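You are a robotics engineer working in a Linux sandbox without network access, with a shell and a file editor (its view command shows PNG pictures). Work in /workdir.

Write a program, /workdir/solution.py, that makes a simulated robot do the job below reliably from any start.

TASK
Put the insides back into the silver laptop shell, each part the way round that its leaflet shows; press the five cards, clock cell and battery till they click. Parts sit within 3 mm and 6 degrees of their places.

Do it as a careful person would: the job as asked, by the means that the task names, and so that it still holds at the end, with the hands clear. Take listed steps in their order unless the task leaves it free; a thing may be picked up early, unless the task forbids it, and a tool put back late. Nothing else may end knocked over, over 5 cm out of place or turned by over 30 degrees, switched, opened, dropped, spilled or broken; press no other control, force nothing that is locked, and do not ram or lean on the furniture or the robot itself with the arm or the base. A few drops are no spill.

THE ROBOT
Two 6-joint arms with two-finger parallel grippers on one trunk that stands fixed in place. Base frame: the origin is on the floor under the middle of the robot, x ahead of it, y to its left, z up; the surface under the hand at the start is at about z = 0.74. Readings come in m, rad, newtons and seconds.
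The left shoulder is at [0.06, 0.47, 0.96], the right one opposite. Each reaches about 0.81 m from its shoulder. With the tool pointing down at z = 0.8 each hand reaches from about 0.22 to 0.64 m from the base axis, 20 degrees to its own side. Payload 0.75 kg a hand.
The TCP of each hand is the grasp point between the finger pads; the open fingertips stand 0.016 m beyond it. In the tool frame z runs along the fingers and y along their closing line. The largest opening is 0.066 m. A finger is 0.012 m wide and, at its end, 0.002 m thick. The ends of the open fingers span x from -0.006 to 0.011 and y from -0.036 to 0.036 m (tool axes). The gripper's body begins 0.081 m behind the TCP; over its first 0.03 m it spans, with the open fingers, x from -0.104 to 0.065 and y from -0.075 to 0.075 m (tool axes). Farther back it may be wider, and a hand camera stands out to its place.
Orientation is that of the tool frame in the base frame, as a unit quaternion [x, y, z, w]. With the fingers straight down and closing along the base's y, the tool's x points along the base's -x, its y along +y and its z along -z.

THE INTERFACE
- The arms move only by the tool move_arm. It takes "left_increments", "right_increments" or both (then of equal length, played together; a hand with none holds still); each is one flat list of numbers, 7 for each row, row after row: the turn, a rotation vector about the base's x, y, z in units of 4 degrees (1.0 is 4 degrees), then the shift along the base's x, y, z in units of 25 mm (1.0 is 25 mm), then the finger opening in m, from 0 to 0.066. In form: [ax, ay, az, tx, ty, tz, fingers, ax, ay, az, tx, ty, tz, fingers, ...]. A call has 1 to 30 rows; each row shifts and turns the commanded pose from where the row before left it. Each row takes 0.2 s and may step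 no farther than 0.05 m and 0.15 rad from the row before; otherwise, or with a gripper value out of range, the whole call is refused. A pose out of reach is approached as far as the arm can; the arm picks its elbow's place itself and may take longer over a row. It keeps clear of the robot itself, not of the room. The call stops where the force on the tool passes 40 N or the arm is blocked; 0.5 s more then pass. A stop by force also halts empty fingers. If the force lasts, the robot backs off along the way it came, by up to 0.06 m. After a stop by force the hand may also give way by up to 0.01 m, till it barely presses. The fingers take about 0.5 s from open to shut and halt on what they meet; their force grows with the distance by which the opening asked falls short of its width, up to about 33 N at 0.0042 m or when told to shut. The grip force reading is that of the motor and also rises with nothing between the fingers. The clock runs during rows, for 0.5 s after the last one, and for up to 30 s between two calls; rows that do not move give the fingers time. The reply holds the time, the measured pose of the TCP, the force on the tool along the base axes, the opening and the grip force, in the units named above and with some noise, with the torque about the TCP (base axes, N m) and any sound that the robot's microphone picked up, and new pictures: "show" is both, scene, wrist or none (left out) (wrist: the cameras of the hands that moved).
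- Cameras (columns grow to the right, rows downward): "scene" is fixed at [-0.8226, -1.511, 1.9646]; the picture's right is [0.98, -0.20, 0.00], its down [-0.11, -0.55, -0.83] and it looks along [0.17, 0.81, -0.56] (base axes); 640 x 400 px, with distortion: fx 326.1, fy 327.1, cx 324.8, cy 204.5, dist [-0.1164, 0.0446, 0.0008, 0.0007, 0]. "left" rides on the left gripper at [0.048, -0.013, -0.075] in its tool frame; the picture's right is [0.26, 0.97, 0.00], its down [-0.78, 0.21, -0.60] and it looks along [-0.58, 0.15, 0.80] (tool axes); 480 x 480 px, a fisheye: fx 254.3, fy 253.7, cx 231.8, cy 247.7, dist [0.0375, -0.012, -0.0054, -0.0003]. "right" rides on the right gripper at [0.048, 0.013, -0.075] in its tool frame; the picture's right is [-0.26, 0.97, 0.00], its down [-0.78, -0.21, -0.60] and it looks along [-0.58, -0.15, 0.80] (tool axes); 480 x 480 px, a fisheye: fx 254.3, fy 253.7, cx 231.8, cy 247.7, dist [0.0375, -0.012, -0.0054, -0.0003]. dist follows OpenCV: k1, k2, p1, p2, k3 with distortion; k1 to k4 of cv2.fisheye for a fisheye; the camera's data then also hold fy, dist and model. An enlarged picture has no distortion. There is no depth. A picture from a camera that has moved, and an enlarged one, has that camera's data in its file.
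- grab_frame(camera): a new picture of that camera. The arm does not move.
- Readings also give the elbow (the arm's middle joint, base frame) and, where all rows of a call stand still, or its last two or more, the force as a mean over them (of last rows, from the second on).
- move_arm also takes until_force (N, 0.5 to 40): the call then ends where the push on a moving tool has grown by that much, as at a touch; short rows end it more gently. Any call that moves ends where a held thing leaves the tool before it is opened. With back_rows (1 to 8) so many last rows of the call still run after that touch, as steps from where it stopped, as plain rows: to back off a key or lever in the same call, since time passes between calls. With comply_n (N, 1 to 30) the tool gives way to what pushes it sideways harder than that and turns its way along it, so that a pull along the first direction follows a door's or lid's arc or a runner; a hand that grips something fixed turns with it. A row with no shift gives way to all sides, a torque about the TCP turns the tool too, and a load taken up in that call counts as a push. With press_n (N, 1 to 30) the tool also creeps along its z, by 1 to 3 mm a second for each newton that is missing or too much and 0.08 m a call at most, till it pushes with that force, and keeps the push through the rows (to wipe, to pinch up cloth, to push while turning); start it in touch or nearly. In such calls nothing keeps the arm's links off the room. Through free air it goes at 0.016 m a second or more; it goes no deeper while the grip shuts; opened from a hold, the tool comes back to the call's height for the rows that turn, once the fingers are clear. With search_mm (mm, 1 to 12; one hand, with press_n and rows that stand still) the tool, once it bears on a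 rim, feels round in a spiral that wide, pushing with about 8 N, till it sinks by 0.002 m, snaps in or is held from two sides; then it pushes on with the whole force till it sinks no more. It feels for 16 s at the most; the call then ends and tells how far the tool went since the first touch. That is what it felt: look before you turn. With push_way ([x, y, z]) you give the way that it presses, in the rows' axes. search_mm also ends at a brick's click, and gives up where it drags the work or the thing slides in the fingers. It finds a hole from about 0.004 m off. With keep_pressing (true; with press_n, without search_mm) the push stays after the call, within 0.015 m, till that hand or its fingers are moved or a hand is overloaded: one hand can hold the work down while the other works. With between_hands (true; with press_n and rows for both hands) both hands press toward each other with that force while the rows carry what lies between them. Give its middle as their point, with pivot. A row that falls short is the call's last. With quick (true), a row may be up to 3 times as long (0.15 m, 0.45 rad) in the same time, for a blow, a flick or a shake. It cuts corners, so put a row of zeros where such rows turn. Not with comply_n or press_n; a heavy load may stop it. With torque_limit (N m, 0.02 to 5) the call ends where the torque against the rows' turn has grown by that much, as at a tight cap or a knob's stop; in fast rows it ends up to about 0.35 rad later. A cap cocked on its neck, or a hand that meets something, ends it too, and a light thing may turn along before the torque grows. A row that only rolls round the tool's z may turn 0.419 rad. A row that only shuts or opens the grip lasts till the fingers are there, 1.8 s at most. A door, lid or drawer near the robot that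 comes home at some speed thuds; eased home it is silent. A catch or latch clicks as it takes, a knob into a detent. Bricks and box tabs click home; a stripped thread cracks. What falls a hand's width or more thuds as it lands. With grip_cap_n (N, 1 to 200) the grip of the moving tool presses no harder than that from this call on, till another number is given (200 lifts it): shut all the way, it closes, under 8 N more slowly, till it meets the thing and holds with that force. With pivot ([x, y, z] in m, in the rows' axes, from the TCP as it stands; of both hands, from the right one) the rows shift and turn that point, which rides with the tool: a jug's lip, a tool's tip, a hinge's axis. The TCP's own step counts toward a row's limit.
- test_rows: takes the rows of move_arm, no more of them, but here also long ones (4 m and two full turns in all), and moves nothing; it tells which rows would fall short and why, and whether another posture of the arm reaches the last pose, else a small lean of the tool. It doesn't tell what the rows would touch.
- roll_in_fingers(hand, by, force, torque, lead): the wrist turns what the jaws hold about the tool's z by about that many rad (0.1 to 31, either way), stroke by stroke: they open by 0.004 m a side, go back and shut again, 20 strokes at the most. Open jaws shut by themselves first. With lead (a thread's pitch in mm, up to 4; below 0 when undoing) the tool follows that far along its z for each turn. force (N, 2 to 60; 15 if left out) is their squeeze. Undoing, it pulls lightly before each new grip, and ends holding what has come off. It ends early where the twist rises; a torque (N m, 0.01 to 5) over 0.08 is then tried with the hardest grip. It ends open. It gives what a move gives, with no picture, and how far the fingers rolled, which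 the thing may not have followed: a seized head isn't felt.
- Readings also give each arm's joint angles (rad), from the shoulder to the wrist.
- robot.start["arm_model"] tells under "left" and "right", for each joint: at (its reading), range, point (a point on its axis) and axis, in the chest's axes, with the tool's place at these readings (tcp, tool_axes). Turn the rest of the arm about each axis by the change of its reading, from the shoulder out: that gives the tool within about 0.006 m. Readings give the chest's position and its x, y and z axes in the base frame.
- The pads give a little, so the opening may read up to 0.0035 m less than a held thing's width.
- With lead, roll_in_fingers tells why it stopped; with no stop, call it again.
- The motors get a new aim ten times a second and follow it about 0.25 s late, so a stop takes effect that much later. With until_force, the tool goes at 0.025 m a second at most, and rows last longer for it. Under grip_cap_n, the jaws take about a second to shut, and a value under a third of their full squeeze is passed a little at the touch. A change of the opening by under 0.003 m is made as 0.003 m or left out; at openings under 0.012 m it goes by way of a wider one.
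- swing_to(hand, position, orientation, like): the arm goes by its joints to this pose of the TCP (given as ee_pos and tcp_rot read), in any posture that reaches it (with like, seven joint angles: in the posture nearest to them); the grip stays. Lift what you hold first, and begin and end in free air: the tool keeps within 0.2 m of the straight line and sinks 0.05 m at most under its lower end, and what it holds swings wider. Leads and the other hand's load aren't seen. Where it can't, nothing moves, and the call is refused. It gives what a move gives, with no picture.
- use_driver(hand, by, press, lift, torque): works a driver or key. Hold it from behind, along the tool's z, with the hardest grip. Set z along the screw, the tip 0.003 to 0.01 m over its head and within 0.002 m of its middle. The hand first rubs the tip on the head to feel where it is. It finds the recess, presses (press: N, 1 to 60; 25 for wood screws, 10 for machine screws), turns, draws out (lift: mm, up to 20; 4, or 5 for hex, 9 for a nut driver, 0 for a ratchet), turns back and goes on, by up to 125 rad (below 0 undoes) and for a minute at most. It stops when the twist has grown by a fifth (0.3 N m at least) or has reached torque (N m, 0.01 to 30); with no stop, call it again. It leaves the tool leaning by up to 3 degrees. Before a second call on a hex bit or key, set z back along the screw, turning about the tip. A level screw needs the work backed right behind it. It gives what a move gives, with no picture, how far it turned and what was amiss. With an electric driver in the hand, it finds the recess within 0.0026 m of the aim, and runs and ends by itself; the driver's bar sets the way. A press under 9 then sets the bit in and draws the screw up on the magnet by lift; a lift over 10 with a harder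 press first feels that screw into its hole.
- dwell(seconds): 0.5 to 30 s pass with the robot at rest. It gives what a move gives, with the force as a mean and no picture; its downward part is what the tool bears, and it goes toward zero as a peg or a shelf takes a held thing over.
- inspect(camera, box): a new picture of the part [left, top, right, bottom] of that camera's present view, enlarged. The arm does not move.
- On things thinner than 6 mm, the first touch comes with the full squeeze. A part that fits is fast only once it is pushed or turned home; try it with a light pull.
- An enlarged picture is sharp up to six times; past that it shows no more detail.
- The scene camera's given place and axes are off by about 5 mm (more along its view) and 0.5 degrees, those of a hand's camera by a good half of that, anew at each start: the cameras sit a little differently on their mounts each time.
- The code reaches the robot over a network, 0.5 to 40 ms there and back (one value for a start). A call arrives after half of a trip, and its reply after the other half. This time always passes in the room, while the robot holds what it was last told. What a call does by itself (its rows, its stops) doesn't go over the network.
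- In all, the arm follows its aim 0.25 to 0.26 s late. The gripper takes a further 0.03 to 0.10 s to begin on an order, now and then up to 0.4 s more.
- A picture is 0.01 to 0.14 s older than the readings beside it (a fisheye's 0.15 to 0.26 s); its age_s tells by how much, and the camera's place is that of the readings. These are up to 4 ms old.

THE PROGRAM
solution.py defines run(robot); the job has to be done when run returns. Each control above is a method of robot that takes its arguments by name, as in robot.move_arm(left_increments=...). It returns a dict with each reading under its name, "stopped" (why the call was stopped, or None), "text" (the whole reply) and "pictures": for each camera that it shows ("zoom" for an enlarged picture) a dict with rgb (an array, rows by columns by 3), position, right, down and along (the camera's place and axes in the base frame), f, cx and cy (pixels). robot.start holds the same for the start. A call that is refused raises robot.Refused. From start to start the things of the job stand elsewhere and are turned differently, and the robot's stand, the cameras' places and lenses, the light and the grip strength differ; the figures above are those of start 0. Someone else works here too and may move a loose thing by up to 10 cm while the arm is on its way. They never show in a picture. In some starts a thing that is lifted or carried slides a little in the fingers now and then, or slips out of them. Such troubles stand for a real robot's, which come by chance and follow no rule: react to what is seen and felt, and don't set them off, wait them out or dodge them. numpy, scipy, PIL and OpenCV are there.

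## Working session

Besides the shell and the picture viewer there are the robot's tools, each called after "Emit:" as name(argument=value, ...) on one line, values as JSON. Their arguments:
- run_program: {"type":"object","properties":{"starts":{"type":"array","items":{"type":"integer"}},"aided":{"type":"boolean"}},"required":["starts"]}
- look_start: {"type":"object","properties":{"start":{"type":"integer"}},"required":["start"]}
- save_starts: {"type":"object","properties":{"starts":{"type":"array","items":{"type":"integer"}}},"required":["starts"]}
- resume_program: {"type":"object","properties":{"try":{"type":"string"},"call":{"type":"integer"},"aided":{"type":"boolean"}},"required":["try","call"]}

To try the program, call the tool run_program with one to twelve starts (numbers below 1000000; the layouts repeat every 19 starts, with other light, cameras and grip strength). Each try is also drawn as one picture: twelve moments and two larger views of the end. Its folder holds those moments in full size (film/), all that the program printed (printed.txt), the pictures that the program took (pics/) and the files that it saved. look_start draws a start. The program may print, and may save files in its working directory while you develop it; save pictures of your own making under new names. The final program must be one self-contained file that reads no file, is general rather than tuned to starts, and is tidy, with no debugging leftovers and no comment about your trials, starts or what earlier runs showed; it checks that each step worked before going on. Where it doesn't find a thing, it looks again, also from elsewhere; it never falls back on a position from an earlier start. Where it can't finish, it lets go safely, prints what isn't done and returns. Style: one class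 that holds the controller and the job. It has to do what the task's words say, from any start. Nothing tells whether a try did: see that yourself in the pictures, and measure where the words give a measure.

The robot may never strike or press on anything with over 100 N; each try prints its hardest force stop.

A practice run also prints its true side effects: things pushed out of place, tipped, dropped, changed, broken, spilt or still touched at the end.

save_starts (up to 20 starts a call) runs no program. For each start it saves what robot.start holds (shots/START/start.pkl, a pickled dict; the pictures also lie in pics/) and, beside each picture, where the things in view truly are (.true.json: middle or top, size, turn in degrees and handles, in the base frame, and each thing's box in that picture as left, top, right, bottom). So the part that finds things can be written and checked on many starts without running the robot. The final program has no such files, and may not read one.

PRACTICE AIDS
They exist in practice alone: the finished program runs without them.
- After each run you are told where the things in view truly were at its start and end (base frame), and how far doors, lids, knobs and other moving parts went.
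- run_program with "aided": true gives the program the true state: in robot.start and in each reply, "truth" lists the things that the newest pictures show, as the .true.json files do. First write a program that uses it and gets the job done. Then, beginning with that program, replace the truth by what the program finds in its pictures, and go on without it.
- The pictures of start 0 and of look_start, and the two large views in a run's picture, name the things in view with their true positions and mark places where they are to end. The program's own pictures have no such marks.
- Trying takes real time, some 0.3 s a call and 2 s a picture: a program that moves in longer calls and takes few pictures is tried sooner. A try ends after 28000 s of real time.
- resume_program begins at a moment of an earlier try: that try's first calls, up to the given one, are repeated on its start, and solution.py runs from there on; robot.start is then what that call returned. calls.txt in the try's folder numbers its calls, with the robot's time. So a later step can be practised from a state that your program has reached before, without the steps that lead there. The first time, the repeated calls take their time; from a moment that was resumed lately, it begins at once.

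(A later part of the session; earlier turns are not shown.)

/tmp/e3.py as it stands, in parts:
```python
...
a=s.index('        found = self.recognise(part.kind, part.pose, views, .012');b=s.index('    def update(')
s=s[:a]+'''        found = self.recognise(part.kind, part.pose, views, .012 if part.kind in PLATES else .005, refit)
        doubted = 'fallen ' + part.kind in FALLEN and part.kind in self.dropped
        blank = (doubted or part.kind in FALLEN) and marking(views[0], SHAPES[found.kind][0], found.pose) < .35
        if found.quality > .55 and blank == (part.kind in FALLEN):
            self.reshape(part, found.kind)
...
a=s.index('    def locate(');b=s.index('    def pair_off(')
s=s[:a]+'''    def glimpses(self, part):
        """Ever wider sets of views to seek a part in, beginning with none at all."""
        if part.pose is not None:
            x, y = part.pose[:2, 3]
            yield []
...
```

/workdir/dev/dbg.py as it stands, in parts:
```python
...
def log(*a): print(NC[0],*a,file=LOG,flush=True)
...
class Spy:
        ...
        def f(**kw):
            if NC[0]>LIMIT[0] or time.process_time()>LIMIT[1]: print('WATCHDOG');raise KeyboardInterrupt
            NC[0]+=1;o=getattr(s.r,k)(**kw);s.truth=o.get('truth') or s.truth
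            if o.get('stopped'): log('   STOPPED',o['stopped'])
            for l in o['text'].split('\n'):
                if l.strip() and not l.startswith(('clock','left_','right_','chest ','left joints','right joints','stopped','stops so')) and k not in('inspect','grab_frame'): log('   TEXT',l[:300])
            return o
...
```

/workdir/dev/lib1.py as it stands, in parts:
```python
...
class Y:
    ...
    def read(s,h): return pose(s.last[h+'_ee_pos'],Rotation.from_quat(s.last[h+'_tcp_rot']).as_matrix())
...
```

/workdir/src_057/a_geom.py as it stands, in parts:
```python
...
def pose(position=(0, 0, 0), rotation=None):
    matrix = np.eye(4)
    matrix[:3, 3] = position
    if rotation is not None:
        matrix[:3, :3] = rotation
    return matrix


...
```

```bash
cd /workdir; cat src/q_handle.py
```

```text
    # Taking parts and putting them down.

    def middle(self, part, place=None):
        return apply(part.pose if place is None else place, UP * part.solids[0].high)

    def span(self, part):
        return .03 + 2 * norm(corners(part.solids)[:, :2]).max()

    def examine(self, part, wish=None):
        """Takes a close look at a part where it is thought to be; gives the view if it is there."""
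        views = self.masked([self.look(self.middle(part), self.span(part) + .12 * bool(part.lying), wish=wish)], part)
        if part.lying and self.recognise(part.lying.kind, part.lying.pose, views, .012, refit).quality > .7:
            self.flatten(part, part.lying.pose)
        found = self.recognise(part.kind, part.pose, views, .012 if part.kind in PLATES else .005, refit)
        doubted = 'fallen ' + part.kind in FALLEN and part.kind in self.dropped
        blank = (doubted or part.kind in FALLEN) and marking(views[0], SHAPES[found.kind][0], found.pose) < .35
        if found.quality > .55 and blank == (part.kind in FALLEN):
            self.reshape(part, found.kind)
            self.update(part, found.pose)
            return views[0]

    def reshape(self, part, kind):
        part.kind, part.solids = kind, SHAPES[kind]

    def update(self, thing, place):
        """Notes a new pose of a thing, and of the parts that it holds."""
        change = place @ inverse(thing.pose)
        for member in self.assembly(thing):
            member.pose = squared(change @ member.pose)

    def glimpses(self, part):
        """Ever wider sets of views to seek a part in, beginning with none at all."""
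        if part.pose is not None:
            x, y = part.pose[:2, 3]
            yield []
            for size in (.22, .38) if part.kind in self.dropped and self.span(part) < .12 else (.38,):
                yield [self.overview(x, y, size)]
        yield self.sweep()

    def sight(self, part, views):
        return (not views or self.spot(part, views)) and self.examine(part)

    def salvage(self, part, views):
        """Seeks a part as lying on its back or side; if it does, takes one step toward righting it and says so."""
        kind = part.kind
        try:
            self.reshape(part, 'fallen ' + kind)
            if not self.sight(part, views):
                return False
            self.fetch(part)
            return True
        finally:
            self.reshape(part, kind)

    def locate(self, part, turns=6):
        """Finds a part: where it was last seen, else round about there, else anywhere on the table. Rights it if need be."""
        if part.lying and (self.examine(part) or self.examine(part, (60, 10))):
            return
        if part.lying:
            self.flatten(part, part.lying.pose)
        for views in self.glimpses(part):
            if self.sight(part, views):
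                return
            if turns and part.kind in self.dropped and 'fallen ' + part.kind in FALLEN and self.salvage(part, views):
                return self.locate(part, turns - 1)
        part.pose = None
        self.dropped.add(part.kind)
        raise RuntimeError('it was not found')

    def pair_off(self, part):
        """Of two like parts that are both loose, gives each the place that is its own or, if they are alike, the nearer one."""
        twins = [other for other in self.parts if other.kind == part.kind and not other.placed and other.pose is not None]
        if len(twins) < 2:
            return
        if part.kind == 'hinge':
            swap = 0
            for wish in (0, 5), (70, 15), (-70, 15):
                for twin, sign in zip(twins, (1, -1)):
                    view = self.examine(twin, wish)
                    if view:
                        swap += sign * handedness(view, twin.pose)
                    else:
                        self.locate(twin)
                if abs(swap) > 4:
                    break
        else:
            first, second = ((twin.base.pose @ twin.home - twin.pose)[:2, 3] for twin in twins)
            apart = (twins[0].pose - twins[1].pose)[:2, 3]
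            swap = -apart @ (first - second + apart) * (part.kind == 'speaker')
        if swap > 0:
            twins[0].pose, twins[1].pose = twins[1].pose, twins[0].pose

    def follow_shell(self, point):
        """Measures the shell near a point; where it has moved far, finds it anew."""
        try:
            self.register(self.shell, self.look(point, .24))
        except RuntimeError:
            before = self.shell.pose
            view = self.look(before[:3, 3], .46)
            for _, x, y, yaw in search('shell', survey(view, view.point, .36, .003), 3):
                self.update(self.shell, flat(x, y, 0, wrap(2 * (yaw - yaw_of(before))) / 2) @ pose(UP * self.table, before[:3, :3]))
                with suppress(RuntimeError):
                    self.register(self.shell, view)
                    return
            self.update(self.shell, before)

    def register(self, base, view, without=None):
        """Measures the shell or the board, with all that it holds, afresh in a view; gives its pose as it appears there."""
        members, before = self.assembly(base, without), base.pose
        focus = before @ pose(apply(inverse(before), view.point) * (1, 1, 0))
        solids = [solid for member in members for solid in moved(member.solids, inverse(focus) @ member.pose)
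                  if solid.outline.min(0).max() < view.size and solid.outline.max(0).min() > -view.size]
        for error in (2 * MM, 8 * MM):
            found = fit(solids, focus, self.masked([view], *members), [error, error, .0015, .006, .006, 6 * error], 2 * error)
            if found.quality > .5 and found.count > 25:
                break
        else:
            raise RuntimeError('the %s is not where it was' % base.kind)
        change = inverse(focus) @ found.pose
        self.update(self.shell, focus @ flat(*change[:2, 3], 0, yaw_of(change)) @ inverse(focus) @ self.shell.pose)
        return found.pose @ inverse(focus) @ before

    def pinch(self, hand, part):
        self.play(hand, [], opening=0, wait=1, grip_cap_n=HANDLING[part.kind].squeeze)
        return self.reading[hand + '_finger_gap']

    def measure_hold(self, hand, error):
        """Looks how the held part lies in the fingers."""
        hold, tip = self.held[hand], self.tip(hand)
        view = self.snapshot(hand, self.middle(hold.part, tip @ hold.place), self.span(hold.part))
        found = refit(hold.part.solids, tip @ hold.place, [view], doubts(hold.part.kind, error, error, .08, .08), 2 * error)
        change = difference(found.pose, tip @ hold.place)
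        if found.quality > (.33 if norm(change[:3]) < 2.5 * MM and norm(change[3:]) < 5 * DEG else .45):
            hold.place = inverse(tip) @ found.pose
        elif not hold.part.lying:
            raise RuntimeError('it is not in the fingers as it should be')

    def pick(self, part, leg):
        hand = leg.hand
        gaps = np.minimum(leg.width + MM * np.array([14, 10, 7, 5, 3.5]), WIDEST)
        rooms = clearance(apply(part.pose @ leg.tip, np.array([gripper(gap) for gap in gaps])) + UP * 2 * MM, self.things(part), 1.5 * MM)
        opening = max(gaps[rooms.argmax()], .012)
        depth = min(corners(part.solids)[:, 2].max() - leg.tip[2, 3], .014)
        self.travel(hand, shifted(part.pose @ leg.tip, UP * (depth + .014)), opening=opening, wait=3)
        view = self.snapshot(hand, self.middle(part), self.span(part))
        found = refit(part.solids, part.pose, self.masked([view], part), doubts(part.kind, .003, .002, .02, .04))
        if found.quality > (.35 if part.lying else .5):
            self.update(part, found.pose)
        elif not leg.rough:
            raise RuntimeError('it has moved')
        goal = part.pose @ leg.tip
        touch = self.hover(hand, shifted(goal, UP * max(depth + .003, .006)))
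        stop = -2.5 * MM * min(2, part.misses + (part.kind in (*CARDS, *FALLEN) and part.pose[2, 3] < self.table + PEDESTAL - 3 * MM))
        height = self.lower(hand, goal, stop, depth if opening < leg.width + .006 else -2 * MM, touch)
        if not stop - MM < height < 2.5 * MM:
            self.hop(hand, goal, 3 * MM)
            self.lower(hand, goal, stop, -2 * MM, touch)
        gap = self.pinch(hand, part)
        if not max(.002, leg.width - (.025 if leg.rough else .008)) < gap < leg.width + .005:
            part.misses += 1
            self.release(hand, opening)
            raise RuntimeError('the fingers missed it')
        part.misses = 0
        place = inverse(self.tip(hand)) @ part.pose
        place[1, 3] = inverse(leg.tip)[1, 3]
        self.held[hand], part.placed = SimpleNamespace(part=part, place=place, width=min(leg.width, gap + .0035)), False

    def lose(self, hand):
        hold, self.held[hand] = self.held[hand], None
        place = self.tip(hand) @ hold.place
        hold.part.pose = flat(*place[:2, 3], self.surface(place[:3, 3], hold.part), yaw_of(place))
        self.dropped.add(hold.part.kind)
        raise RuntimeError('it slipped out of the fingers')

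    def release(self, hand, opening=None):
        """Opens the fingers a little and draws them up."""
        hold, self.held[hand] = self.held[hand], None
        if hold:
            hold.part.pose = self.tip(hand) @ hold.place
        self.play(hand, [], opening=opening or max(hold.width + .0035, .012), wait=2, grip_cap_n=200)
        tip = self.tip(hand)
        self.move(hand, shifted(tip, UP * .006), pace=.002)
        self.move(hand, self.raised(hand, self.tip(hand), tip[2, 3] + .03), pace=.01)

    def put_down(self, hand, place):
        part, tip = self.held[hand].part, place @ inverse(self.held[hand].place)
        self.travel(hand, shifted(tip, UP * .012))
        self.lower(hand, place, -.01, 0, self.hover(hand, shifted(tip, UP * .005)))
        self.release(hand)
        if part.lying:
            part.pose = flat(*part.pose[:2, 3], place[2, 3], yaw_of(part.pose))

    def tip_over(self, hand):
        """Turns the held part on toward its proper side and lets go of it as low as the hand can get over free mat."""
        hold, start = self.held[hand], self.tip(hand)
        turned = pose(rotation=tool_axes(0, (76 if 'jack' in hold.part.kind else 112) * DEG - np.arcsin(start[2, 0])))
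        turned[2, 3] = max(.013 - apply(turned, BODY)[:, 2].min(), .003 - self.bulk(hand, turned)[:, 2].min())
        places = self.free_places(hold.part)
        places = places[places[:, 2, 3] < self.table + .002]
        tips = places @ turned
        costs = (self.strain(hand, flat(0, 0, .01) @ tips, True) + 5 * norm((tips - start)[:, :3, 3])
                 - 150 * clearance(places[:, None, :3, 3] - UP * .1, self.things(), self.span(hold.part) / 2 + .02))
        best = next((index for index in np.argsort(costs)[:np.isfinite(costs).sum()]
                     if clearance(self.bulk(hand, tips[index:index + 1]), self.things())[0] > .008), None)
        if best is None:
            raise RuntimeError('there is no room to turn it over')
        self.travel(hand, shifted(tips[best], UP * .008))
        self.move(hand, tips[best], pace=.002, wait=2)
        self.release(hand, hold.width + .014)
        hold.part.pose = flat(*hold.part.pose[:2, 3], self.table, yaw_of(places[best]))

    def insert(self, hand, home):
        """Brings the held part over its place, lines the two up by sight and feels it in."""
        hold = self.held[hand]
        part, handling = hold.part, HANDLING[hold.part.kind]
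        target, part.clicks = part.base.pose @ home, self.clicks
        self.travel(hand, shifted(target @ inverse(hold.place), UP * .026), wait=3)
        self.measure_hold(hand, .002)
        view = self.snapshot(hand, target[:3, 3], max(self.span(part) + .04, .13))
        view = hide(view, [apply(self.tip(hand) @ hold.place, corners([solid])) for solid in part.solids])
        goal = self.register(part.base, view) @ home
        touch = self.hover(hand, shifted(goal @ inverse(hold.place), UP * (handling.rim + 4.5 * MM)))
        height = top = self.lower(hand, goal, -.004, handling.rim, touch)
        depth, overhang = handling.rim - handling.drop, -apply(inverse(hold.place), gripper(hold.width))[:, 2].min()
        for count in range(1, 13):
            if height < max(handling.drop + .35 * depth, overhang + .9 * MM) or height < top - .7 * depth:
                break
            spot = nudged(goal, .3 * MM * np.sqrt(count) * np.array([np.cos(2.4 * count), np.sin(2.4 * count), 0, 0, 0, 0]))
            self.hop(hand, spot, 3.5 * MM)
            top, height = max(top, height), self.lower(hand, spot, -.004, height, touch)
        if part.lying:
            self.lay_down(hand)
        else:
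            self.release(hand)

    def inspect(self, part):
        """Looks at a part and at what it sits on; tells whether it is in its place.
        A small part that will not click takes two views to show its height and tilt."""
        views, miss, play = [], inverse(part.base.pose @ part.home) @ part.pose, 1.25 if part.placed else 1
        seats = [flat(0, 0, 0, yaw * DEG) for yaw in EQUAL_TURNS.get(part.kind, [0])]
        seat = min(seats, key=lambda seat: abs(yaw_of(inverse(seat) @ miss)))
        for wish in None, (90, 20):
            view = self.look(self.middle(part), self.span(part) + .03, wish=wish)
            local = self.register(part.base, view, part)
            views += self.masked([view], part)
            views[-1].camera = inverse(local @ part.home) @ view.camera
            fits = [method(part.solids, guess, views, doubts(part.kind, .003, .003, .08, .08), .005)
                    for method, guess in ((fit, seat), (refit, miss))]
            found = max(fits, key=lambda found: found.quality * found.count)
            miss = found.pose if found.quality > .5 else miss
            askew = abs(yaw_of(inverse(seat) @ miss)) * (part.kind != 'cell')
            height = apply(miss, level(part.solids[0], 0))[:, 2].max()
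            part.placed = (found.quality > .5 and norm(miss[:2, 3]) < 2.2 * MM * play and askew < 4 * DEG * play
                           and (height < 3.2 * MM * play or part.kind == 'battery'))
            if part.placed and part.kind in (*CLICKING, *PLATES, 'board') or found.quality > .75 and norm(miss[:2, 3]) > 4 * MM:
                break
        self.update(part, part.base.pose @ part.home @ (flat(*miss[:2, 3], 0, yaw_of(miss)) if part.placed else miss))
        return part.placed

    def loose(self, without):
        return [part for part in self.parts if part is not without and not part.placed and part.pose is not None]

    def put_aside(self, part, point):
        self.locate(part)
        if part.kind not in PINCHES:
            raise RuntimeError('the %s is in its way' % part.kind)
        self.fetch(part, point)

    def make_room(self, part):
        """Puts aside the loose part that lies nearest to one that is hemmed in."""
        point = part.pose[:3, 3]
        others = [other for other in self.loose(part) if other.kind in PINCHES and norm(other.pose[:3, 3] - point) < .24]
        if not others:
            raise RuntimeError('there is no way to bring it to its place')
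        self.put_aside(min(others, key=lambda other: norm(other.pose[:3, 3] - point)), point)

    def clear_place(self, part):
        """Puts aside the loose parts that lie where one belongs."""
        own = part.lying or part
        home = part.base.pose @ own.home
        for other in self.loose(part):
            if clearance(apply(home, footprint(own.solids))[None] - UP * .02, [other])[0] < -2 * MM:
                self.put_aside(other, home[:3, 3])

    def fetch(self, part, away=None):
        """One leg of a part's way. A grip with which that does not work out is shunned from then on."""
        leg = self.plan(part, away)
        if not leg:
            if away is not None:
                raise RuntimeError('the %s is in its way' % part.kind)
            return self.make_room(part)
        part.shunned.append(leg.tip)
        self.pick(part, leg)
        if self.deliver(part, leg, away):
            part.shunned.pop()

    def deliver(self, part, leg, away):
        """Puts the held part in its place or, failing that, somewhere better; tells whether it got there."""
        hand, hold = leg.hand, self.held[leg.hand]
        if leg.towed:
            self.move(hand, *flat(0, 0, .004) @ self.tow_path(part, leg.relay) @ inverse(hold.place), pace=.008)
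            self.release(hand)
            return True
        self.move(hand, shifted(self.tip(hand), UP * .02), pace=.005)
        if part.kind in FALLEN and leg.relay is None:
            self.tip_over(hand)
            return True
        if not leg.rough and part.kind not in FALLEN:
            self.measure_hold(hand, .003)
            options = ways(part.kind, [shifted(inverse(hold.place), UP * .9 * MM)], [hold.width], [0])
            leg = self.route(part, options, np.where(np.array(HANDS) == hand, 0, np.inf)[:, None], away)
        if np.isfinite(leg.cost) and leg.relay is None:
            self.insert(hand, leg.home)
            return self.inspect(part)
        self.put_down(hand, part.pose if leg.relay is None else leg.relay)
        return leg.relay is not None

    def press(self, part):
        """Presses a part down with the shut fingers, harder and harder, until it clicks."""
        options = [part.pose @ pose(UP * corners(part.solids)[:, 2].max(), tool_axes(heading * DEG, lean * DEG))
                   for heading in range(0, 360, 30) for lean in range(-18, 49, 6)]
        tips = np.array([shifted(tip, UP * abs(tip[2, 0]) * 5 * MM) for tip in options])
        free = clearance(apply(tips, gripper(0)), self.things(part)) > 2 * MM
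        costs = np.array([self.strain(hand, tips) + 4 * tips[:, 2, 0] ** 2 + np.where(free, 0, np.inf) for hand in HANDS])
        if not np.isfinite(costs).any():
            raise RuntimeError('it cannot be reached to press it')
        hand, tip = HANDS[costs.argmin() // len(tips)], tips[costs.argmin() % len(tips)]
        self.travel(hand, shifted(tip, UP * .02), opening=0, grip_cap_n=10)
        self.hover(hand, shifted(tip, UP * .003))
        for force in (8, 13, 19, 25, 30):
            stopped = self.send(hand, [self.aim[hand]] * 8, dict(press_n=force, push_way=[0, 0, -1]))
            part.clicked = self.clicks > part.clicks
            if stopped or part.clicked:
                break
        self.move(hand, shifted(self.tip(hand), UP * .02), pace=.005)
        if not part.clicked:
            raise RuntimeError('it did not click')
```

```bash
cd /workdir; cat src/r_plates.py; cat dev/dbg.py dev/job.py dev/full1.py dev/mk.sh dev/lg.sh dev/s.sh
```

```text
    # The caddy and the drive.

    def easiest(self, part, paths, costs, gap, margin):
        """Out of some paths for the fingertips, the easiest that an arm can follow without touching other things."""
        totals = []
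        for hand in HANDS:
            smooth = np.abs(np.diff(self.solve(hand, paths), axis=1)).max((1, 2)) < 1.2
            totals.append(np.where(smooth, self.strain(hand, paths).mean(1) + costs, np.inf))
        for index in np.argsort(totals, axis=None)[:np.isfinite(totals).sum()]:
            hand, choice = divmod(index, len(paths))
            if clearance(apply(paths[choice], gripper(gap)), self.things(part), margin).min() >= margin:
                return SimpleNamespace(hand=HANDS[hand], choice=choice, path=paths[choice], cost=totals[hand][choice], gap=gap)

    def floor_plan(self, part):
        """A function that tells how far points x + i y lie from other things, and one that tells how far from the mat's edge."""
        step, maps = .002, np.zeros((2, 900, 900), np.uint8)
        for thing in self.things(part):
            for solid in thing.solids:
                cv2.fillConvexPoly(maps[0], np.int32(np.rint((apply(thing.pose, level(solid, 0))[:, :2] + (0, .9)) / step)), 1)
        cv2.fillConvexPoly(maps[1], np.int32((self.mat + (0, .9)) / step), 1)
        maps = [cv2.distanceTransform(mask, cv2.DIST_L2, 5) * step for mask in (1 - maps[0], maps[1])]
        return [lambda points, image=image: image[tuple(np.clip(np.rint(np.array([points.imag + .9, points.real]) / step), 0, 899).astype(int))]
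                for image in maps]

    def berths(self, part):
        """Poses along the shell's rim where a plate can be tipped up, each with the easiest way to do that."""
        (length, _, _), (paths, costs), found = PLATES[part.kind], levers(part.kind, 15), []
        paths = np.concatenate([flat(-.006, 0, 0) @ paths[:, :1], paths], 1)
        for side, (out, along) in enumerate([(.185, .1225), (.1225, .185)] * 2):
            for across in np.arange(.004 - along, along - .004, .012):
                place, grip = (self.shell.pose @ flat(0, 0, 0, side * np.pi / 2) @ flat(-out - length / 2, y, 0)
                               for y in (across, np.clip(across, .028 - along, along - .028)))
                tries = sum(norm((place - tried)[:3, 3]) < .04 for kind, tried in self.tried_berths if kind == part.kind)
                if tries < 3 and clearance(apply(place, footprint(part.solids))[None], self.things(part, self.shell))[0] > .004:
                    way = self.easiest(part, grip @ paths, costs, WIDEST, 1.5 * MM)
                    if way:
                        way.place, way.grip, way.cost = place, grip, way.cost + 4 * max(0, abs(across) + .06 - along) / .06
                        found.append(way)
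        return found

    def pushing(self, part, side, places, heights):
        """The easiest way, if any, to push a plate toward a side, through poses that are turned to that side."""
        length, _, gap = halves(part.kind, side)
        rears = np.array([places[0] @ flat(-.005, 0, 0), *places]) @ flat(-length, 0, 0)
        for shut in (False, True)[:1 + (norm(rears[-1, :3, 3] - rears[0, :3, 3]) < .09)]:
            tips, costs = pushers(part.kind, heights, shut)
            way = self.easiest(part, rears @ tips[:, None], costs, 0 if shut else gap, .6 * MM)
            if way:
                way.places = places
                return way

    def next_push(self, part, berths):
        """The first of the fewest steady pushes that take a plate to a berth, from a search over places scattered on the mat."""
        room, inland = self.floor_plan(part)
        outline = np.concatenate([np.linspace(a, b, 8, endpoint=False) for a, b in pairwise(
            np.array([(1, 1), (-1, 1), (-1, -1), (1, -1), (1, 1)]) * PLATES[part.kind][:2] / 2 @ (1, 1j))])
        known = np.array([(complex(*place[:2, 3]), yaw_of(place)) for place in (part.pose, *(berth.place for berth in berths))])
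        random = np.random.default_rng(0).random((3, 90000))
        nodes = np.c_[.15 + .55 * random[0] + 1.4j * (random[1] - .5), 2 * np.pi * random[2]]
        edge = .3 * PLATES[part.kind][0]
        nodes = nodes[inland(nodes[:, 0]) > edge]
        for point in outline:
            nodes = nodes[room(nodes[:, 0] + np.exp(1j * nodes[:, 1]) * point) > .007]
        detour = np.abs(nodes[:, 0] - known[0, 0]) + np.abs(nodes[:, :1] - known[1:, 0]).min(1)
        nodes = np.vstack([known, nodes[np.argsort(detour * random[0, :len(nodes)] ** .3)[:2000]]])
        ends = np.array([berth.cost / 3 for berth in berths])
        remaining = np.r_[0, ends, 1 + (3 * np.abs(nodes[len(known):, :1] - known[1:, 0]) + ends).min(1)]

        tips = np.concatenate([pushers(part.kind, (4.5,), shut)[0] for shut in (False, True)])
        places = level_poses(nodes[:, 0], np.exp(1j * nodes[:, 1]), self.table)[:, None]
        able = np.array([np.hstack([self.allowed(hand, places @ flat(0, 0, 0, side * np.pi / 2) @ flat(-halves(part.kind, side)[0], 0, 0) @ tips)
                                    for hand in HANDS]) for side in range(4)])
        queue, firsts, waiting = [(0, 0, 0, 0)], [None] * len(nodes), np.ones(len(nodes), bool)
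        while queue:
            _, cost, here, before = heappop(queue)
            if not waiting[here]:
                continue
            way, angle = twist(nodes[before], nodes[here])
            side, across, _ = thrust(part.kind, way, angle)
            positions, headings = glide(nodes[before], way, angle, np.linspace(0, 1, int(abs(way) / .012) + 2))
            push = here and self.pushing(part, side, level_poses(positions, headings * 1j ** side, self.table) @ flat(0, across, 0), (4.5, 7))
            if push is None:
                continue
            firsts[here], waiting[here] = firsts[before] or push, False
            if 0 < here < len(known):
                return firsts[here]
            way, angle = twist(nodes[here], nodes)
            side, across, slip = thrust(part.kind, way, angle)
            totals = cost + 1 + 3 * np.abs(way) + .5 * slip ** 2
            near = np.flatnonzero((slip < 1) & (np.abs(way) < .2) & waiting)
            near = near[(able[side[near], here] & able[side[near], near]).any(1)]
            positions, headings = glide(nodes[here], way[near], angle[near], np.linspace(0, 1, 11))
            rooms = room(positions[..., None] + headings[..., None] * outline).min(2)
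            free = ((rooms >= np.minimum(np.linspace(rooms[:, 0], rooms[:, -1], 11).T - .002, .005)).all(1) & (rooms[:, 1:-2] > 0).all(1)
                    & (inland(positions) >= np.minimum(inland(positions[:, :1]), .9 * edge)).all(1))
            for index in near[free]:
                heappush(queue, (totals[index] + remaining[index], totals[index], index, here))

    def shove(self, part, way):
        hand, first, places = way.hand, way.path[0], way.places
        self.travel(hand, shifted(first, UP * .025), opening=way.gap, grip_cap_n=200)
        touch = self.hover(hand, shifted(first, UP * .012))
        if self.lower(hand, first, 0, -1, touch) > 3 * MM:
            self.withdraw(hand)
            raise RuntimeError('the fingers met something beside it')
        self.move(hand, *way.path[1:], pace=.007, push=.7 * places[len(places) // 2, :3, 0], free=False)
        reached = places[norm(way.path[1:, :3, 3] - self.tip(hand)[:3, 3]).argmin()]
        self.withdraw(hand, -.004 * reached[:3, 0])
        self.update(part, reached @ inverse(places[0]) @ part.pose)

    def withdraw(self, hand, back=(0, 0, 0)):
        tip = shifted(self.tip(hand), back)
        self.move(hand, shifted(tip, UP * .004), self.raised(hand, tip, tip[2, 3] + .03), pace=.006)

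    def stand_up(self, part, berth):
        """Presses a plate against the shell with one finger's pad, harder with each try, and tips it up on to its foot."""
        hand, ahead, (length, _, thickness) = berth.hand, berth.place[:3, 0], PLATES[part.kind]
        vigour = min(1.6, 1 + .3 * sum(kind == part.kind for kind, _ in self.tried_berths))
        self.tried_berths.append((part.kind, berth.place))
        path = berth.grip @ levers(part.kind, 2)[0][berth.choice]
        offset = (part.pose - berth.place)[:3, 3] * (1, 1, 0)
        path = flat(*(offset - ahead * (offset @ ahead))) @ path
        first = shifted(path[0], ahead * (offset @ ahead - .006))
        self.travel(hand, shifted(first, UP * .025), opening=WIDEST, grip_cap_n=200)
        self.lower(hand, first, 0, -1, self.hover(hand, shifted(first, UP * .012)))
        self.move(hand, path[0], pace=.003, push=2 * ahead, free=False, wait=2)
        miss = (self.tip(hand) - path[0])[:3, 3]
        if abs(miss @ ahead) > .007:
            self.withdraw(hand, -.004 * ahead)
            raise RuntimeError('it does not lie against the shell')
        angles = np.radians(np.arange(2, 91, 2))[:, None]
        along, onward = ahead * np.cos(angles) - UP * np.sin(angles), ahead * np.sin(angles) + UP * np.cos(angles)
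        push = along * np.interp(angles, np.radians([0, 60, 80, 90]), [3.5, 6, 5, 2]) + onward * np.cos(angles)
        rim = self.surface(apply(berth.place, (length / 2 + MM, 0, 0)), part) - self.table
        shifts = miss * (1, 1, 0) + ahead * np.maximum(0, thickness * np.sin(angles) - rim * np.abs(np.tan(angles)))
        self.play(hand, [self.solve(hand, shifted(*step)) for step in zip(path[1:], shifts)], push=vigour * push, free=False, wait=2)
        self.move(hand, shifted(self.tip(hand), UP * .012), pace=.002)
        self.withdraw(hand)
        kind, lying = part.kind, flat(*offset) @ berth.place
        part.lying = SimpleNamespace(kind=kind, solids=part.solids, home=part.home, pose=lying)
        self.reshape(part, 'upright ' + kind)
        part.home = part.home @ flat(-SHORT[kind], 0, 0) @ tipped(kind, SLANT) @ upright(kind)
        part.pose = shifted(lying, -ahead * (offset @ ahead + thickness)) @ tipped(kind, np.pi / 2) @ upright(kind)
        before = self.shell.pose
        self.follow_shell(part.pose[:3, 3] + .1 * ahead)
        part.pose = self.shell.pose @ inverse(before) @ part.pose

    def flatten(self, part, place):
        vars(part).update(vars(part.lying), pose=place, lying=None)

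    def lay_down(self, hand):
        """With a plate's foot on the ground, lets its other end down on the lower finger and draws that out from under it."""
        hold, tip, gap = self.held[hand], self.tip(hand), .05
        part, kind = hold.part, hold.part.lying.kind
        place = tip @ hold.place @ inverse(upright(kind)) @ inverse(tipped(kind, SLANT))
        place = flat(*place[:2, 3], self.table + .004, yaw_of(place)) @ flat(min(SHORT[kind], .006), 0, 0)
        paths, costs = [], []
        for side, lean, last in product(SIDES, (0, 15, -15, 30), np.arange(2, 22, 1.5)):
            axes = turn([0, SLANT - np.pi / 2, 0]) @ tool_axes(side * np.pi / 2, lean * DEG)
            under = turn([0, SLANT, 0]) @ (.013, 0, gap / 2)
            way = [pose(apply(tipped(kind, angle), (-PLATES[kind][0] / 2, 0, 0)) + under, axes) for angle in np.radians(np.linspace(26, last, 5))]
            paths.append(place @ np.array(way + [shifted(way[-1], (-out, 0, 0)) for out in (.008, .016, .024)]))
            costs.append(last / 3 + 4 * norm(turn_vector(paths[-1][0, :3, :3] @ tip[:3, :3].T)))
        costs = np.where(np.isfinite(self.strain(hand, np.array(paths)).sum(1)), costs, np.inf)
        room = [cost if np.isinf(cost) else cost + 5e3 * (.0015 - clearance(apply(path, gripper(gap)), self.things(), .0015).min())
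                for cost, path in zip(costs, paths)]
        self.held[hand] = None
        self.flatten(part, place)
        self.play(hand, [], opening=gap, wait=3, grip_cap_n=200)
        self.move(hand, *paths[np.argmin(room)], pace=.004)
        self.withdraw(hand)

    def nudge(self, part):
        """Pushes a plate that lies on or near its place toward it, from the side where it stands out most."""
        home, best = part.base.pose @ part.home, []
        if abs(yaw_of(inverse(home) @ part.pose)) > 30 * DEG:
            raise RuntimeError('it lies across the shell')
        for side in range(4):
            frame, (length, width, _) = flat(0, 0, 0, side * np.pi / 2), halves(part.kind, side)
            rear = apply(inverse(home @ frame) @ part.pose @ frame, [(-length, -width, 0), (-length, width, 0)])
            out, across, height = -length - rear[:, 0].min(), rear[:, 1].mean(), max(0, rear[:, 2].mean())
            best.append((min(out, .003) + height / 2, side, home @ frame @ [flat(x, across, height) for x in np.linspace(-out, .002, 5)]))
        way = self.pushing(part, *max(best)[1:], (3, 4, 5, 6, 7, 8))
        if not way:
            raise RuntimeError('the fingers have no room to push it home')
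        self.shove(part, way)

    def coax(self, part):
        """One step for a plate that lies flat."""
        if np.all(np.abs(apply(inverse(self.shell.pose), part.pose[:3, 3])[:2]) < (.185, .1225)):
            self.nudge(part)
            self.inspect(part)
            return
        berths = self.berths(part)
        for berth in berths:
            miss = inverse(berth.place) @ part.pose
            if miss[0, 3] > -.015 and abs(miss[1, 3]) < .007 and abs(yaw_of(miss)) < 6 * DEG:
                return self.stand_up(part, berth)
        way = berths and self.next_push(part, berths)
        return self.shove(part, way) if way else self.make_room(part)

import pickle,time,os,sys,traceback
np.set_printoptions(precision=1,suppress=True,linewidth=220)
LOG=open('log.txt','w');VIEWS=[];NC=[0];VERB=[0];LOC=[0];LIMIT=[1800,700];LAST=[0];REC=[0]
def log(*a): print(NC[0],*a,file=LOG,flush=True)
def pack(v):
    d=dict(vars(v));d.pop('plan',0);d['image']=(np.clip(np.exp(v.image[...,:3])-14+.5,0,255).astype(np.uint8),v.image[...,3]>.5);return d
class Spy:
    def __init__(s,r): s.r=r;s.start=r.start;s.Refused=r.Refused;s.truth=[]
    def __getattr__(s,k):
        def f(**kw):
            if NC[0]>LIMIT[0] or time.process_time()>LIMIT[1]: print('WATCHDOG');raise KeyboardInterrupt
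            NC[0]+=1;o=getattr(s.r,k)(**kw);s.truth=o.get('truth') or s.truth
            if o.get('stopped'): log('   STOPPED',o['stopped'])
            for l in o['text'].split('\n'):
                if l.strip() and not l.startswith(('clock','left_','right_','chest ','left joints','right joints','stopped','stops so')) and k not in('inspect','grab_frame'): log('   TEXT',l[:300])
            return o
        return f
def d6(d): return '[%.1f %.1f %.1f | %.1f %.1f %.1f]'%(*d[:3]*1e3,*d[3:]/DEG)
_fit=fit;QUIET=[0]
def fit(solids,guess,views,doubt,error=4*MM):
    f=LAST[0]=_fit(solids,guess,views,doubt,error)
    if not QUIET[0]:
        k=([k for k,s in SHAPES.items() if len(s)==len(solids) and s[0].high==solids[0].high and np.allclose(np.ptp(s[0].outline,axis=0),np.ptp(solids[0].outline,axis=0))]+['?'])[0]
        log('     fit',k,'q%.2f n%d'%(f.quality,f.count),d6(difference(inverse(guess)@f.pose,np.eye(4))),'z%.1f'%(f.pose[2,3]*1e3-740))
        pickle.dump((NC[0],k,[pack(v) for v in views],solids,guess,f.pose,doubt,error),open('fit%04d_%d.pkl'%(NC[0],len(VIEWS)),'wb'));VIEWS.append(0)
    return f
_marking=marking
def marking(view,solid,place):
    m=_marking(view,solid,place);log('   marking %.2f'%m,solid.colour);pickle.dump((NC[0],'mark',[pack(view)],[solid],place,place,0,0),open('mark%04d.pkl'%NC[0],'wb'));return m
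def trace(a,name,show=None,quiet=False):
    f=getattr(a,name)
    def g(*x,**k):
        log(' >',name,*[getattr(v,'kind',v) for v in x if isinstance(v,str) or hasattr(v,'kind')]) if not show else 0
        QUIET[0]+=quiet
        try: r=f(*x,**k)
        except RuntimeError as e: log('  SETBACK in',name,e);raise
        finally: QUIET[0]-=quiet
        if show and show(r,*x): log('  ',name,show(r,*x))
        return r
    setattr(a,name,g)
def save(a,tag):
    pickle.dump(({k:v for k,v in vars(a).items() if k not in('robot','reading','troubles') and not callable(v)},NC[0]),open('state%04d.pkl'%NC[0],'wb'));log('STATE',tag,'t=%.0f cpu=%.0f'%(a.reading['clock'],time.process_time()))
def begin(robot,state=None):
    spy=Spy(robot)
    if state:
        d,n=pickle.load(open('/workdir/runs/'+state,'rb'));NC[0]=n
        a=LaptopAssembler(SimpleNamespace(Refused=robot.Refused,start=pickle.load(open('/workdir/shots/0/start.pkl','rb'))));vars(a).update(d);a.robot=spy;a.reading=robot.start
    else: a=LaptopAssembler(spy)
    for p in a.parts: p.solids=SHAPES[p.kind]
    for n in('calibrate','sweep','spot'): trace(a,n,quiet=True)
    for n in('pick','insert','put_down','stand_up','lay_down','nudge','review','follow_shell','tip_over'): trace(a,n)
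    ch=a.chart
    a.chart=lambda V:(pickle.dump(([pack(v) for v in V],NC[0],a.shell.pose,spy.truth),open('V%04d.pkl'%NC[0],'wb')),ch(V))
    lo=a.locate
    def locate(p,*x):
        save(a,p.kind);QUIET[0]+=p.kind not in('hinge','upright caddy','upright drive')
        try: lo(p,*x)
        except RuntimeError as e: log('  SETBACK in locate',e);raise
        finally: QUIET[0]=0
        log('  at',d6(difference(p.pose,flat(0,0,.74))),*[(t['centre'],t['yaw'],t['tilt']) for t in spy.truth if p.kind.split()[-1] in t['name']])
    a.locate=locate
    trace(a,'shove',lambda r,p,w:'%s %.1f to %s'%(w.hand,norm((w.places[-1]-w.places[0])[:3,3])*1e3,d6(difference(p.pose,flat(0,0,.74)))))
    trace(a,'make_room')
    trace(a,'examine',lambda r,p,*x:'%s %s q%.2f %s %s'%(p.kind,bool(r),REC[0].quality,d6(difference(REC[0].pose,flat(0,0,.74))),[(t['centre'],t['yaw'],t['tilt']) for t in spy.truth if p.kind.split()[-1] in t['name']]) if not r or a.dropped&{p.kind.split()[-1]} else '')
    trace(a,'recognise',lambda r,*x:REC.__setitem__(0,r) or '')
    lg=a.let_go
    a.let_go=lambda:(log('LETGO',traceback.format_exc().strip().split('\n')[-1][:200]),lg())
    trace(a,'route',lambda r,p,*x:'%s c%.1f %s w%.0f tip%s lean%.0f %s'%(p.kind,r.cost,r.hand,r.width*1e3,r.tip[:3,3]*1e3,np.degrees(np.arcsin(r.tip[2,0])),'' if r.relay is None else 'RELAY %s %s'%(d6(difference(r.relay,flat(0,0,.74))),'TOW' if r.towed else 'ROUGH' if r.rough else '')))
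    trace(a,'pinch',lambda r,h,p:'gap %.1f F %.1f'%(r*1e3,a.reading[h+'_finger_force']))
    trace(a,'lower',lambda r,h,g,*x:'h %.1f miss %s bear %.1f/%.1f'%(r*1e3,a.steering(h,g)[0]*1e3,a.bearing(h),x[-1]))
    st=a.steering;last=[0]
    def steering(h,g):
        r=st(h,g)
        if VERB[0] and last[0]!=NC[0]: last[0]=NC[0];log('       .',r[0]*1e3,'%.1f'%a.bearing(h))
        return r
    a.steering=steering
    trace(a,'hop',lambda r,h,g,*x:'miss %s'%(a.steering(h,g)[0]*1e3))
    trace(a,'press',lambda r,p:'%s %s'%(p.kind,p.clicked))
    trace(a,'inspect',lambda r,p:'%s %s %s'%(p.kind,r,d6(difference(LAST[0].pose,np.eye(4)))+d6(difference(inverse(p.base.pose@p.home)@p.pose,np.eye(4)))))
    trace(a,'register',lambda r,*x:LOC.__setitem__(0,r) or '')
    return a
def report(a):
    save(a,'end');print('t=%.0f'%a.reading['clock'],'NOT DONE:',[(p.kind,p.trouble) for p in a.parts if not a.done(p)])
def job(a,parts):
    for p in parts:
        if p.kind=='caddy' and FRESH[0]: a.sweep()
        if not a.done(p): a.work_on(p)
    report(a)
FRESH=[1]
def run(robot):
    a=begin(robot)
    try: a.run()
    except KeyboardInterrupt: pass
    report(a)
cd /workdir; cat src/[a-z]_*.py "$@" > solution.py; python3 -m py_compile solution.py && wc -l solution.py
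# condensed log
grep -v -e '  fit ' -e '   lower' -e '   hop' -e ' > pick' -e ' > insert' -e '> spot' -e pinch -e STATE -e follow_shell -e 'put_down' -e 'heard: snap' -e 'SETBACK' "/workdir/runs/$1/log.txt" | grep -v -P 'route \S+ c[0-4]\.\d .*lean\S+ $' | awk '{k=$0; sub(/^[0-9]+/,"",k); gsub(/[0-9]/,"",k); if(k!=l || $0!~/TEXT/) print; l=k}' | cut -c1-${2:-130}
# detail of a stretch of a log: s.sh RUN FROM TO [width]
awk -v a=$2 -v b=$3 '$1>=a && $1<=b' /workdir/runs/$1/log.txt | grep -v -e 'fit .* q0\.[0-3]' | awk '{k=$0; sub(/\[.*/,"",k); sub(/q[0-9.]+ n[0-9]+/,"",k); if(k!=l) print; l=k}' | cut -c1-${4:-130}
```

```bash
cd /workdir; ls runs | tail -50 | tr '\n' ' '; echo; cat > dev/su.py <<'EOF'
import sys,glob,re,pickle,os,numpy as np
from types import SimpleNamespace
for run in sys.argv[1:]:
    if not os.path.exists(run+'/log.txt'): continue
    L=open(run+'/log.txt').read().split('\n')
    st=sorted(int(f[-8:-4]) for f in glob.glob(run+'/state*.pkl'))
    for i,l in enumerate(L):
        if '> stand_up' in l:
            n=int(l.split()[0]);a=[s for s in st if s<=n];b=[s for s in st if s>n]
            if not a or not b: continue
            A,B=(pickle.load(open(run+'/state%04d.pkl'%s,'rb'))[0] for s in (a[-1],b[0]))
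            kind=l.split()[-1]
            p=[p for p in A['parts'] if p.kind==kind][0]
            loc=np.linalg.inv(A['shell'].pose)@p.pose
            foot=p.pose@[.035 if kind=='caddy' else .064,0,0,1]
            mv=((B['shell'].pose@np.linalg.inv(A['shell'].pose)@foot-foot)[:3]@p.pose[:3,0])*1e3
            nxt=[x for x in L[i:] if x and int(x.split()[0])>b[0] and '  at ' in x][:1]
            tilt=re.findall(r', ([-\d.]+)\)$',nxt[0]) if nxt else ''
            print(run[5:],n,kind,'at %4.0f %4.0f'%tuple(loc[:2,3]*1e3),'world %.2f %.2f dir %4.0f'%(*p.pose[:2,3],np.degrees(np.arctan2(p.pose[1,0],p.pose[0,0]))),'shell moved %.1f'%mv,tilt, 'placed',sum(q.placed for q in A['parts']))
EOF
python3 dev/su.py runs/05[3-7]_start*
```

```text
038_start9 039_start3 040_start9 041_start9 042_start9 043_start3 044_start9 045_start3 046_start3 046_start9 047_start10 048_start0 048_start1 048_start5 048_start7 049_start7 050_start7 051_start0 052_start5 052_start7 053_start2 053_start4 053_start6 053_start8 054_start13 054_start14 054_start15 054_start16 054_start17 054_start18 054_start19 054_start2 054_start4 054_start6 055_start2 055_start4 056_start10 056_start11 056_start12 056_start3 056_start6 056_start8 056_start9 057_start1 057_start13 057_start14 057_start15 057_start16 057_start17 057_start3 
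055_start2 729 caddy at  220   58 world 0.33 0.21 dir  -92 shell moved 4.1 ['90'] placed 13
055_start2 913 drive at -249  -11 world 0.39 -0.25 dir   89 shell moved 4.4 ['90'] placed 14
055_start4 633 caddy at -220  -10 world 0.35 0.27 dir  -86 shell moved 2.2 ['90'] placed 13
055_start4 728 drive at  249  -61 world 0.33 -0.20 dir   94 shell moved 4.2 ['90'] placed 14
056_start10 851 caddy at -220  -22 world 0.32 0.26 dir  -95 shell moved 4.1 ['90'] placed 12
056_start10 995 drive at  249  -61 world 0.24 -0.20 dir   85 shell moved -0.3 ['0'] placed 13Traceback (most recent call last):
  File "/workdir/dev/su.py", line 13, in <module>
    p=[p for p in A['parts'] if p.kind==kind][0]
      ~~~~~~~~~~~~~~~~~~~~~~~~~~~~~~~~~~~~~~~^^^
IndexError: list index out of range
```

```bash
cd /workdir; sed -i "s/p=\[p for p in A\['parts'\] if p.kind==kind\]\[0\]/p=[p for p in A['parts'] if kind in p.kind][0];p=p.lying or p/" dev/su.py; python3 dev/su.py runs/05[3-7]_start*
```

```text
055_start2 729 caddy at  220   58 world 0.33 0.21 dir  -92 shell moved 4.1 ['90'] placed 13
055_start2 913 drive at -249  -11 world 0.39 -0.25 dir   89 shell moved 4.4 ['90'] placed 14
055_start4 633 caddy at -220  -10 world 0.35 0.27 dir  -86 shell moved 2.2 ['90'] placed 13
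055_start4 728 drive at  249  -61 world 0.33 -0.20 dir   94 shell moved 4.2 ['90'] placed 14
056_start10 851 caddy at -220  -22 world 0.32 0.26 dir  -95 shell moved 4.1 ['90'] placed 12
056_start10 995 drive at  249  -61 world 0.24 -0.20 dir   85 shell moved -0.3 ['0'] placed 13
056_start10 1020 drive at  254  -64 world 0.24 -0.21 dir   85 shell moved 0.4 ['0'] placed 13
056_start10 1052 drive at  251  -64 world 0.24 -0.20 dir   85 shell moved -0.2 ['0'] placed 13
056_start10 1076 drive at  252  -65 world 0.24 -0.20 dir   85 shell moved 0.2 ['0'] placed 13
056_start10 1100 drive at  252  -64 world 0.24 -0.20 dir   85 shell moved 0.7 ['0'] placed 13
056_start10 1135 drive at  252  -64 world 0.24 -0.20 dir   85 shell moved -0.3 ['0'] placed 13
056_start10 1159 drive at  252  -65 world 0.24 -0.20 dir   85 shell moved -0.2 ['0'] placed 13
056_start10 1778 drive at  251  -67 world 0.24 -0.20 dir   85 shell moved -0.2 ['0'] placed 18
056_start11 1035 caddy at -220  -11 world 0.37 0.36 dir  -86 shell moved 3.9 ['90'] placed 12
056_start11 1089 drive at  249  -98 world 0.31 -0.12 dir   94 shell moved 6.1 ['90'] placed 13
056_start12 797 caddy at -220  -10 world 0.36 0.35 dir  -92 shell moved 5.0 ['90'] placed 13
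056_start12 853 drive at  249  -49 world 0.31 -0.12 dir   88 shell moved 2.2 ['90'] placed 14
056_start3 622 caddy at -220  -23 world 0.35 0.22 dir  -93 shell moved 4.4 ['90'] placed 13
056_start3 681 drive at  249  -38 world 0.31 -0.25 dir   88 shell moved 2.8 ['90'] placed 14
056_start6 626 caddy at -220  -59 world 0.38 0.16 dir  -89 shell moved 4.5 ['90'] placed 13
056_start6 677 drive at  249  -86 world 0.36 -0.32 dir   91 shell moved 4.4 ['90'] placed 14
056_start8 681 caddy at -232  -61 world 0.27 0.21 dir  -89 shell moved 4.6 ['90'] placed 13
056_start8 737 drive at  249  -61 world 0.30 -0.27 dir   93 shell moved 2.9 ['90'] placed 14
056_start9 889 caddy at -220  -59 world 0.37 0.26 dir  -90 shell moved 4.9 ['90'] placed 12
056_start9 998 drive at  249   34 world 0.47 -0.22 dir   91 shell moved 4.9 ['0'] placed 13
056_start9 1003 drive at  252   18 world 0.45 -0.21 dir  -89 shell moved -0.2 ['0'] placed 13
056_start9 1008 drive at  252   15 world 0.45 -0.21 dir  -89 shell moved -0.1 ['0'] placed 13
056_start9 1039 drive at  249  -26 world 0.41 -0.21 dir   91 shell moved 0.8 ['0'] placed 13
057_start13 805 caddy at -220  -23 world 0.36 0.31 dir  -93 shell moved 5.5 ['0'] placed 11
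057_start13 817 caddy at -225  -17 world 0.36 0.31 dir  -93 shell moved 9.6 ['0'] placed 11
057_start13 829 caddy at -237  -16 world 0.36 0.32 dir  -93 shell moved 15.4 ['0'] placed 11
057_start13 849 caddy at -220   38 world 0.41 0.28 dir  -92 shell moved 18.4 ['0'] placed 11
057_start13 861 caddy at -240   36 world 0.41 0.28 dir  -92 shell moved 14.8 ['0'] placed 11
057_start13 873 caddy at -245   32 world 0.40 0.27 dir  -92 shell moved 11.7 ['0'] placed 11
057_start13 885 caddy at -242   32 world 0.40 0.26 dir  -93 shell moved 9.0 ['0'] placed 11
057_start13 905 caddy at -220  -23 world 0.34 0.23 dir  -93 shell moved 8.1 ['0'] placed 11
057_start13 917 caddy at -240  -21 world 0.34 0.24 dir  -93 shell moved 10.8 ['0'] placed 11
057_start13 929 caddy at -241  -18 world 0.34 0.23 dir  -92 shell moved 8.4 ['0'] placed 11
057_start13 950 caddy at -220   37 world 0.39 0.20 dir  -90 shell moved 9.2 ['0'] placed 11
057_start13 963 caddy at -239   38 world 0.39 0.21 dir  -90 shell moved 9.6 ['0'] placed 11
057_start13 975 caddy at -242   38 world 0.39 0.21 dir  -91 shell moved 9.7 ['0'] placed 11
057_start13 994 caddy at -220  -23 world 0.33 0.18 dir  -91 shell moved 6.2 ['0'] placed 11
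057_start13 1007 caddy at -237  -22 world 0.33 0.19 dir  -91 shell moved 6.8 ['0'] placed 11
057_start13 1020 caddy at -238  -22 world 0.33 0.18 dir  -90 shell moved 9.0 ['0'] placed 11
057_start13 1039 caddy at -220   25 world 0.37 0.16 dir  -89 shell moved 10.4 ['90'] placed 11
057_start13 1092 drive at  145  -66 world 0.29 -0.22 dir   71 shell moved 6.8 ['90'] placed 12
057_start14 618 caddy at -220  -58 world 0.38 0.19 dir  -91 shell moved 6.5 ['90'] placed 13
057_start14 676 drive at  249 -109 world 0.32 -0.29 dir   90 shell moved 9.5 ['0'] placed 14
057_start14 697 drive at  249 -110 world 0.32 -0.28 dir   88 shell moved 15.4 ['0'] placed 14
057_start14 717 drive at  249 -109 world 0.31 -0.27 dir   87 shell moved 17.5 ['0'] placed 14
057_start14 738 drive at  249  -98 world 0.32 -0.25 dir   86 shell moved 17.5 ['0'] placed 14
057_start14 757 drive at  249  -97 world 0.32 -0.23 dir   84 shell moved 17.5 ['0'] placed 14
057_start14 776 drive at  249  -85 world 0.32 -0.21 dir   82 shell moved 18.5 ['0'] placed 14
057_start14 795 drive at  249  -85 world 0.32 -0.20 dir   81 shell moved 18.0 ['0'] placed 14
057_start14 814 drive at  249  -73 world 0.33 -0.18 dir   79 shell moved 16.8 ['0'] placed 14
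057_start14 834 drive at  249  -73 world 0.33 -0.16 dir   77 shell moved 16.2 ['0'] placed 14
057_start14 853 drive at  249  -73 world 0.32 -0.14 dir   76 shell moved 15.4 ['0'] placed 14
057_start14 873 drive at  249  -61 world 0.33 -0.13 dir   74 shell moved 13.7 ['0'] placed 14
057_start14 893 drive at  249  -61 world 0.33 -0.12 dir   73 shell moved 13.8 ['0'] placed 14
057_start14 914 drive at  258  -59 world 0.33 -0.11 dir   72 shell moved 13.4 ['0'] placed 14
057_start14 939 drive at  249  -49 world 0.34 -0.09 dir   71 shell moved 14.0 ['90'] placed 14
057_start15 706 caddy at -220  -34 world 0.36 0.30 dir  -93 shell moved 4.2 ['90'] placed 13
057_start15 771 drive at  259  -63 world 0.31 -0.18 dir   88 shell moved 6.5 ['90'] placed 14
057_start16 818 caddy at -220  -10 world 0.39 0.32 dir  -94 shell moved 4.4 ['90'] placed 13
057_start16 896 drive at  249  -61 world 0.31 -0.15 dir   86 shell moved 6.9 ['90'] placed 14
057_start17 663 caddy at -220  -10 world 0.35 0.27 dir  -94 shell moved 3.8 ['90'] placed 13
057_start17 833 drive at  249  -13 world 0.32 -0.21 dir   87 shell moved 2.3 ['0'] placed 14
057_start17 853 drive at  249  -13 world 0.32 -0.20 dir   86 shell moved 5.6 ['0'] placed 14
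057_start17 872 drive at  249  -13 world 0.31 -0.20 dir   86 shell moved 9.5 ['90'] placed 14
```

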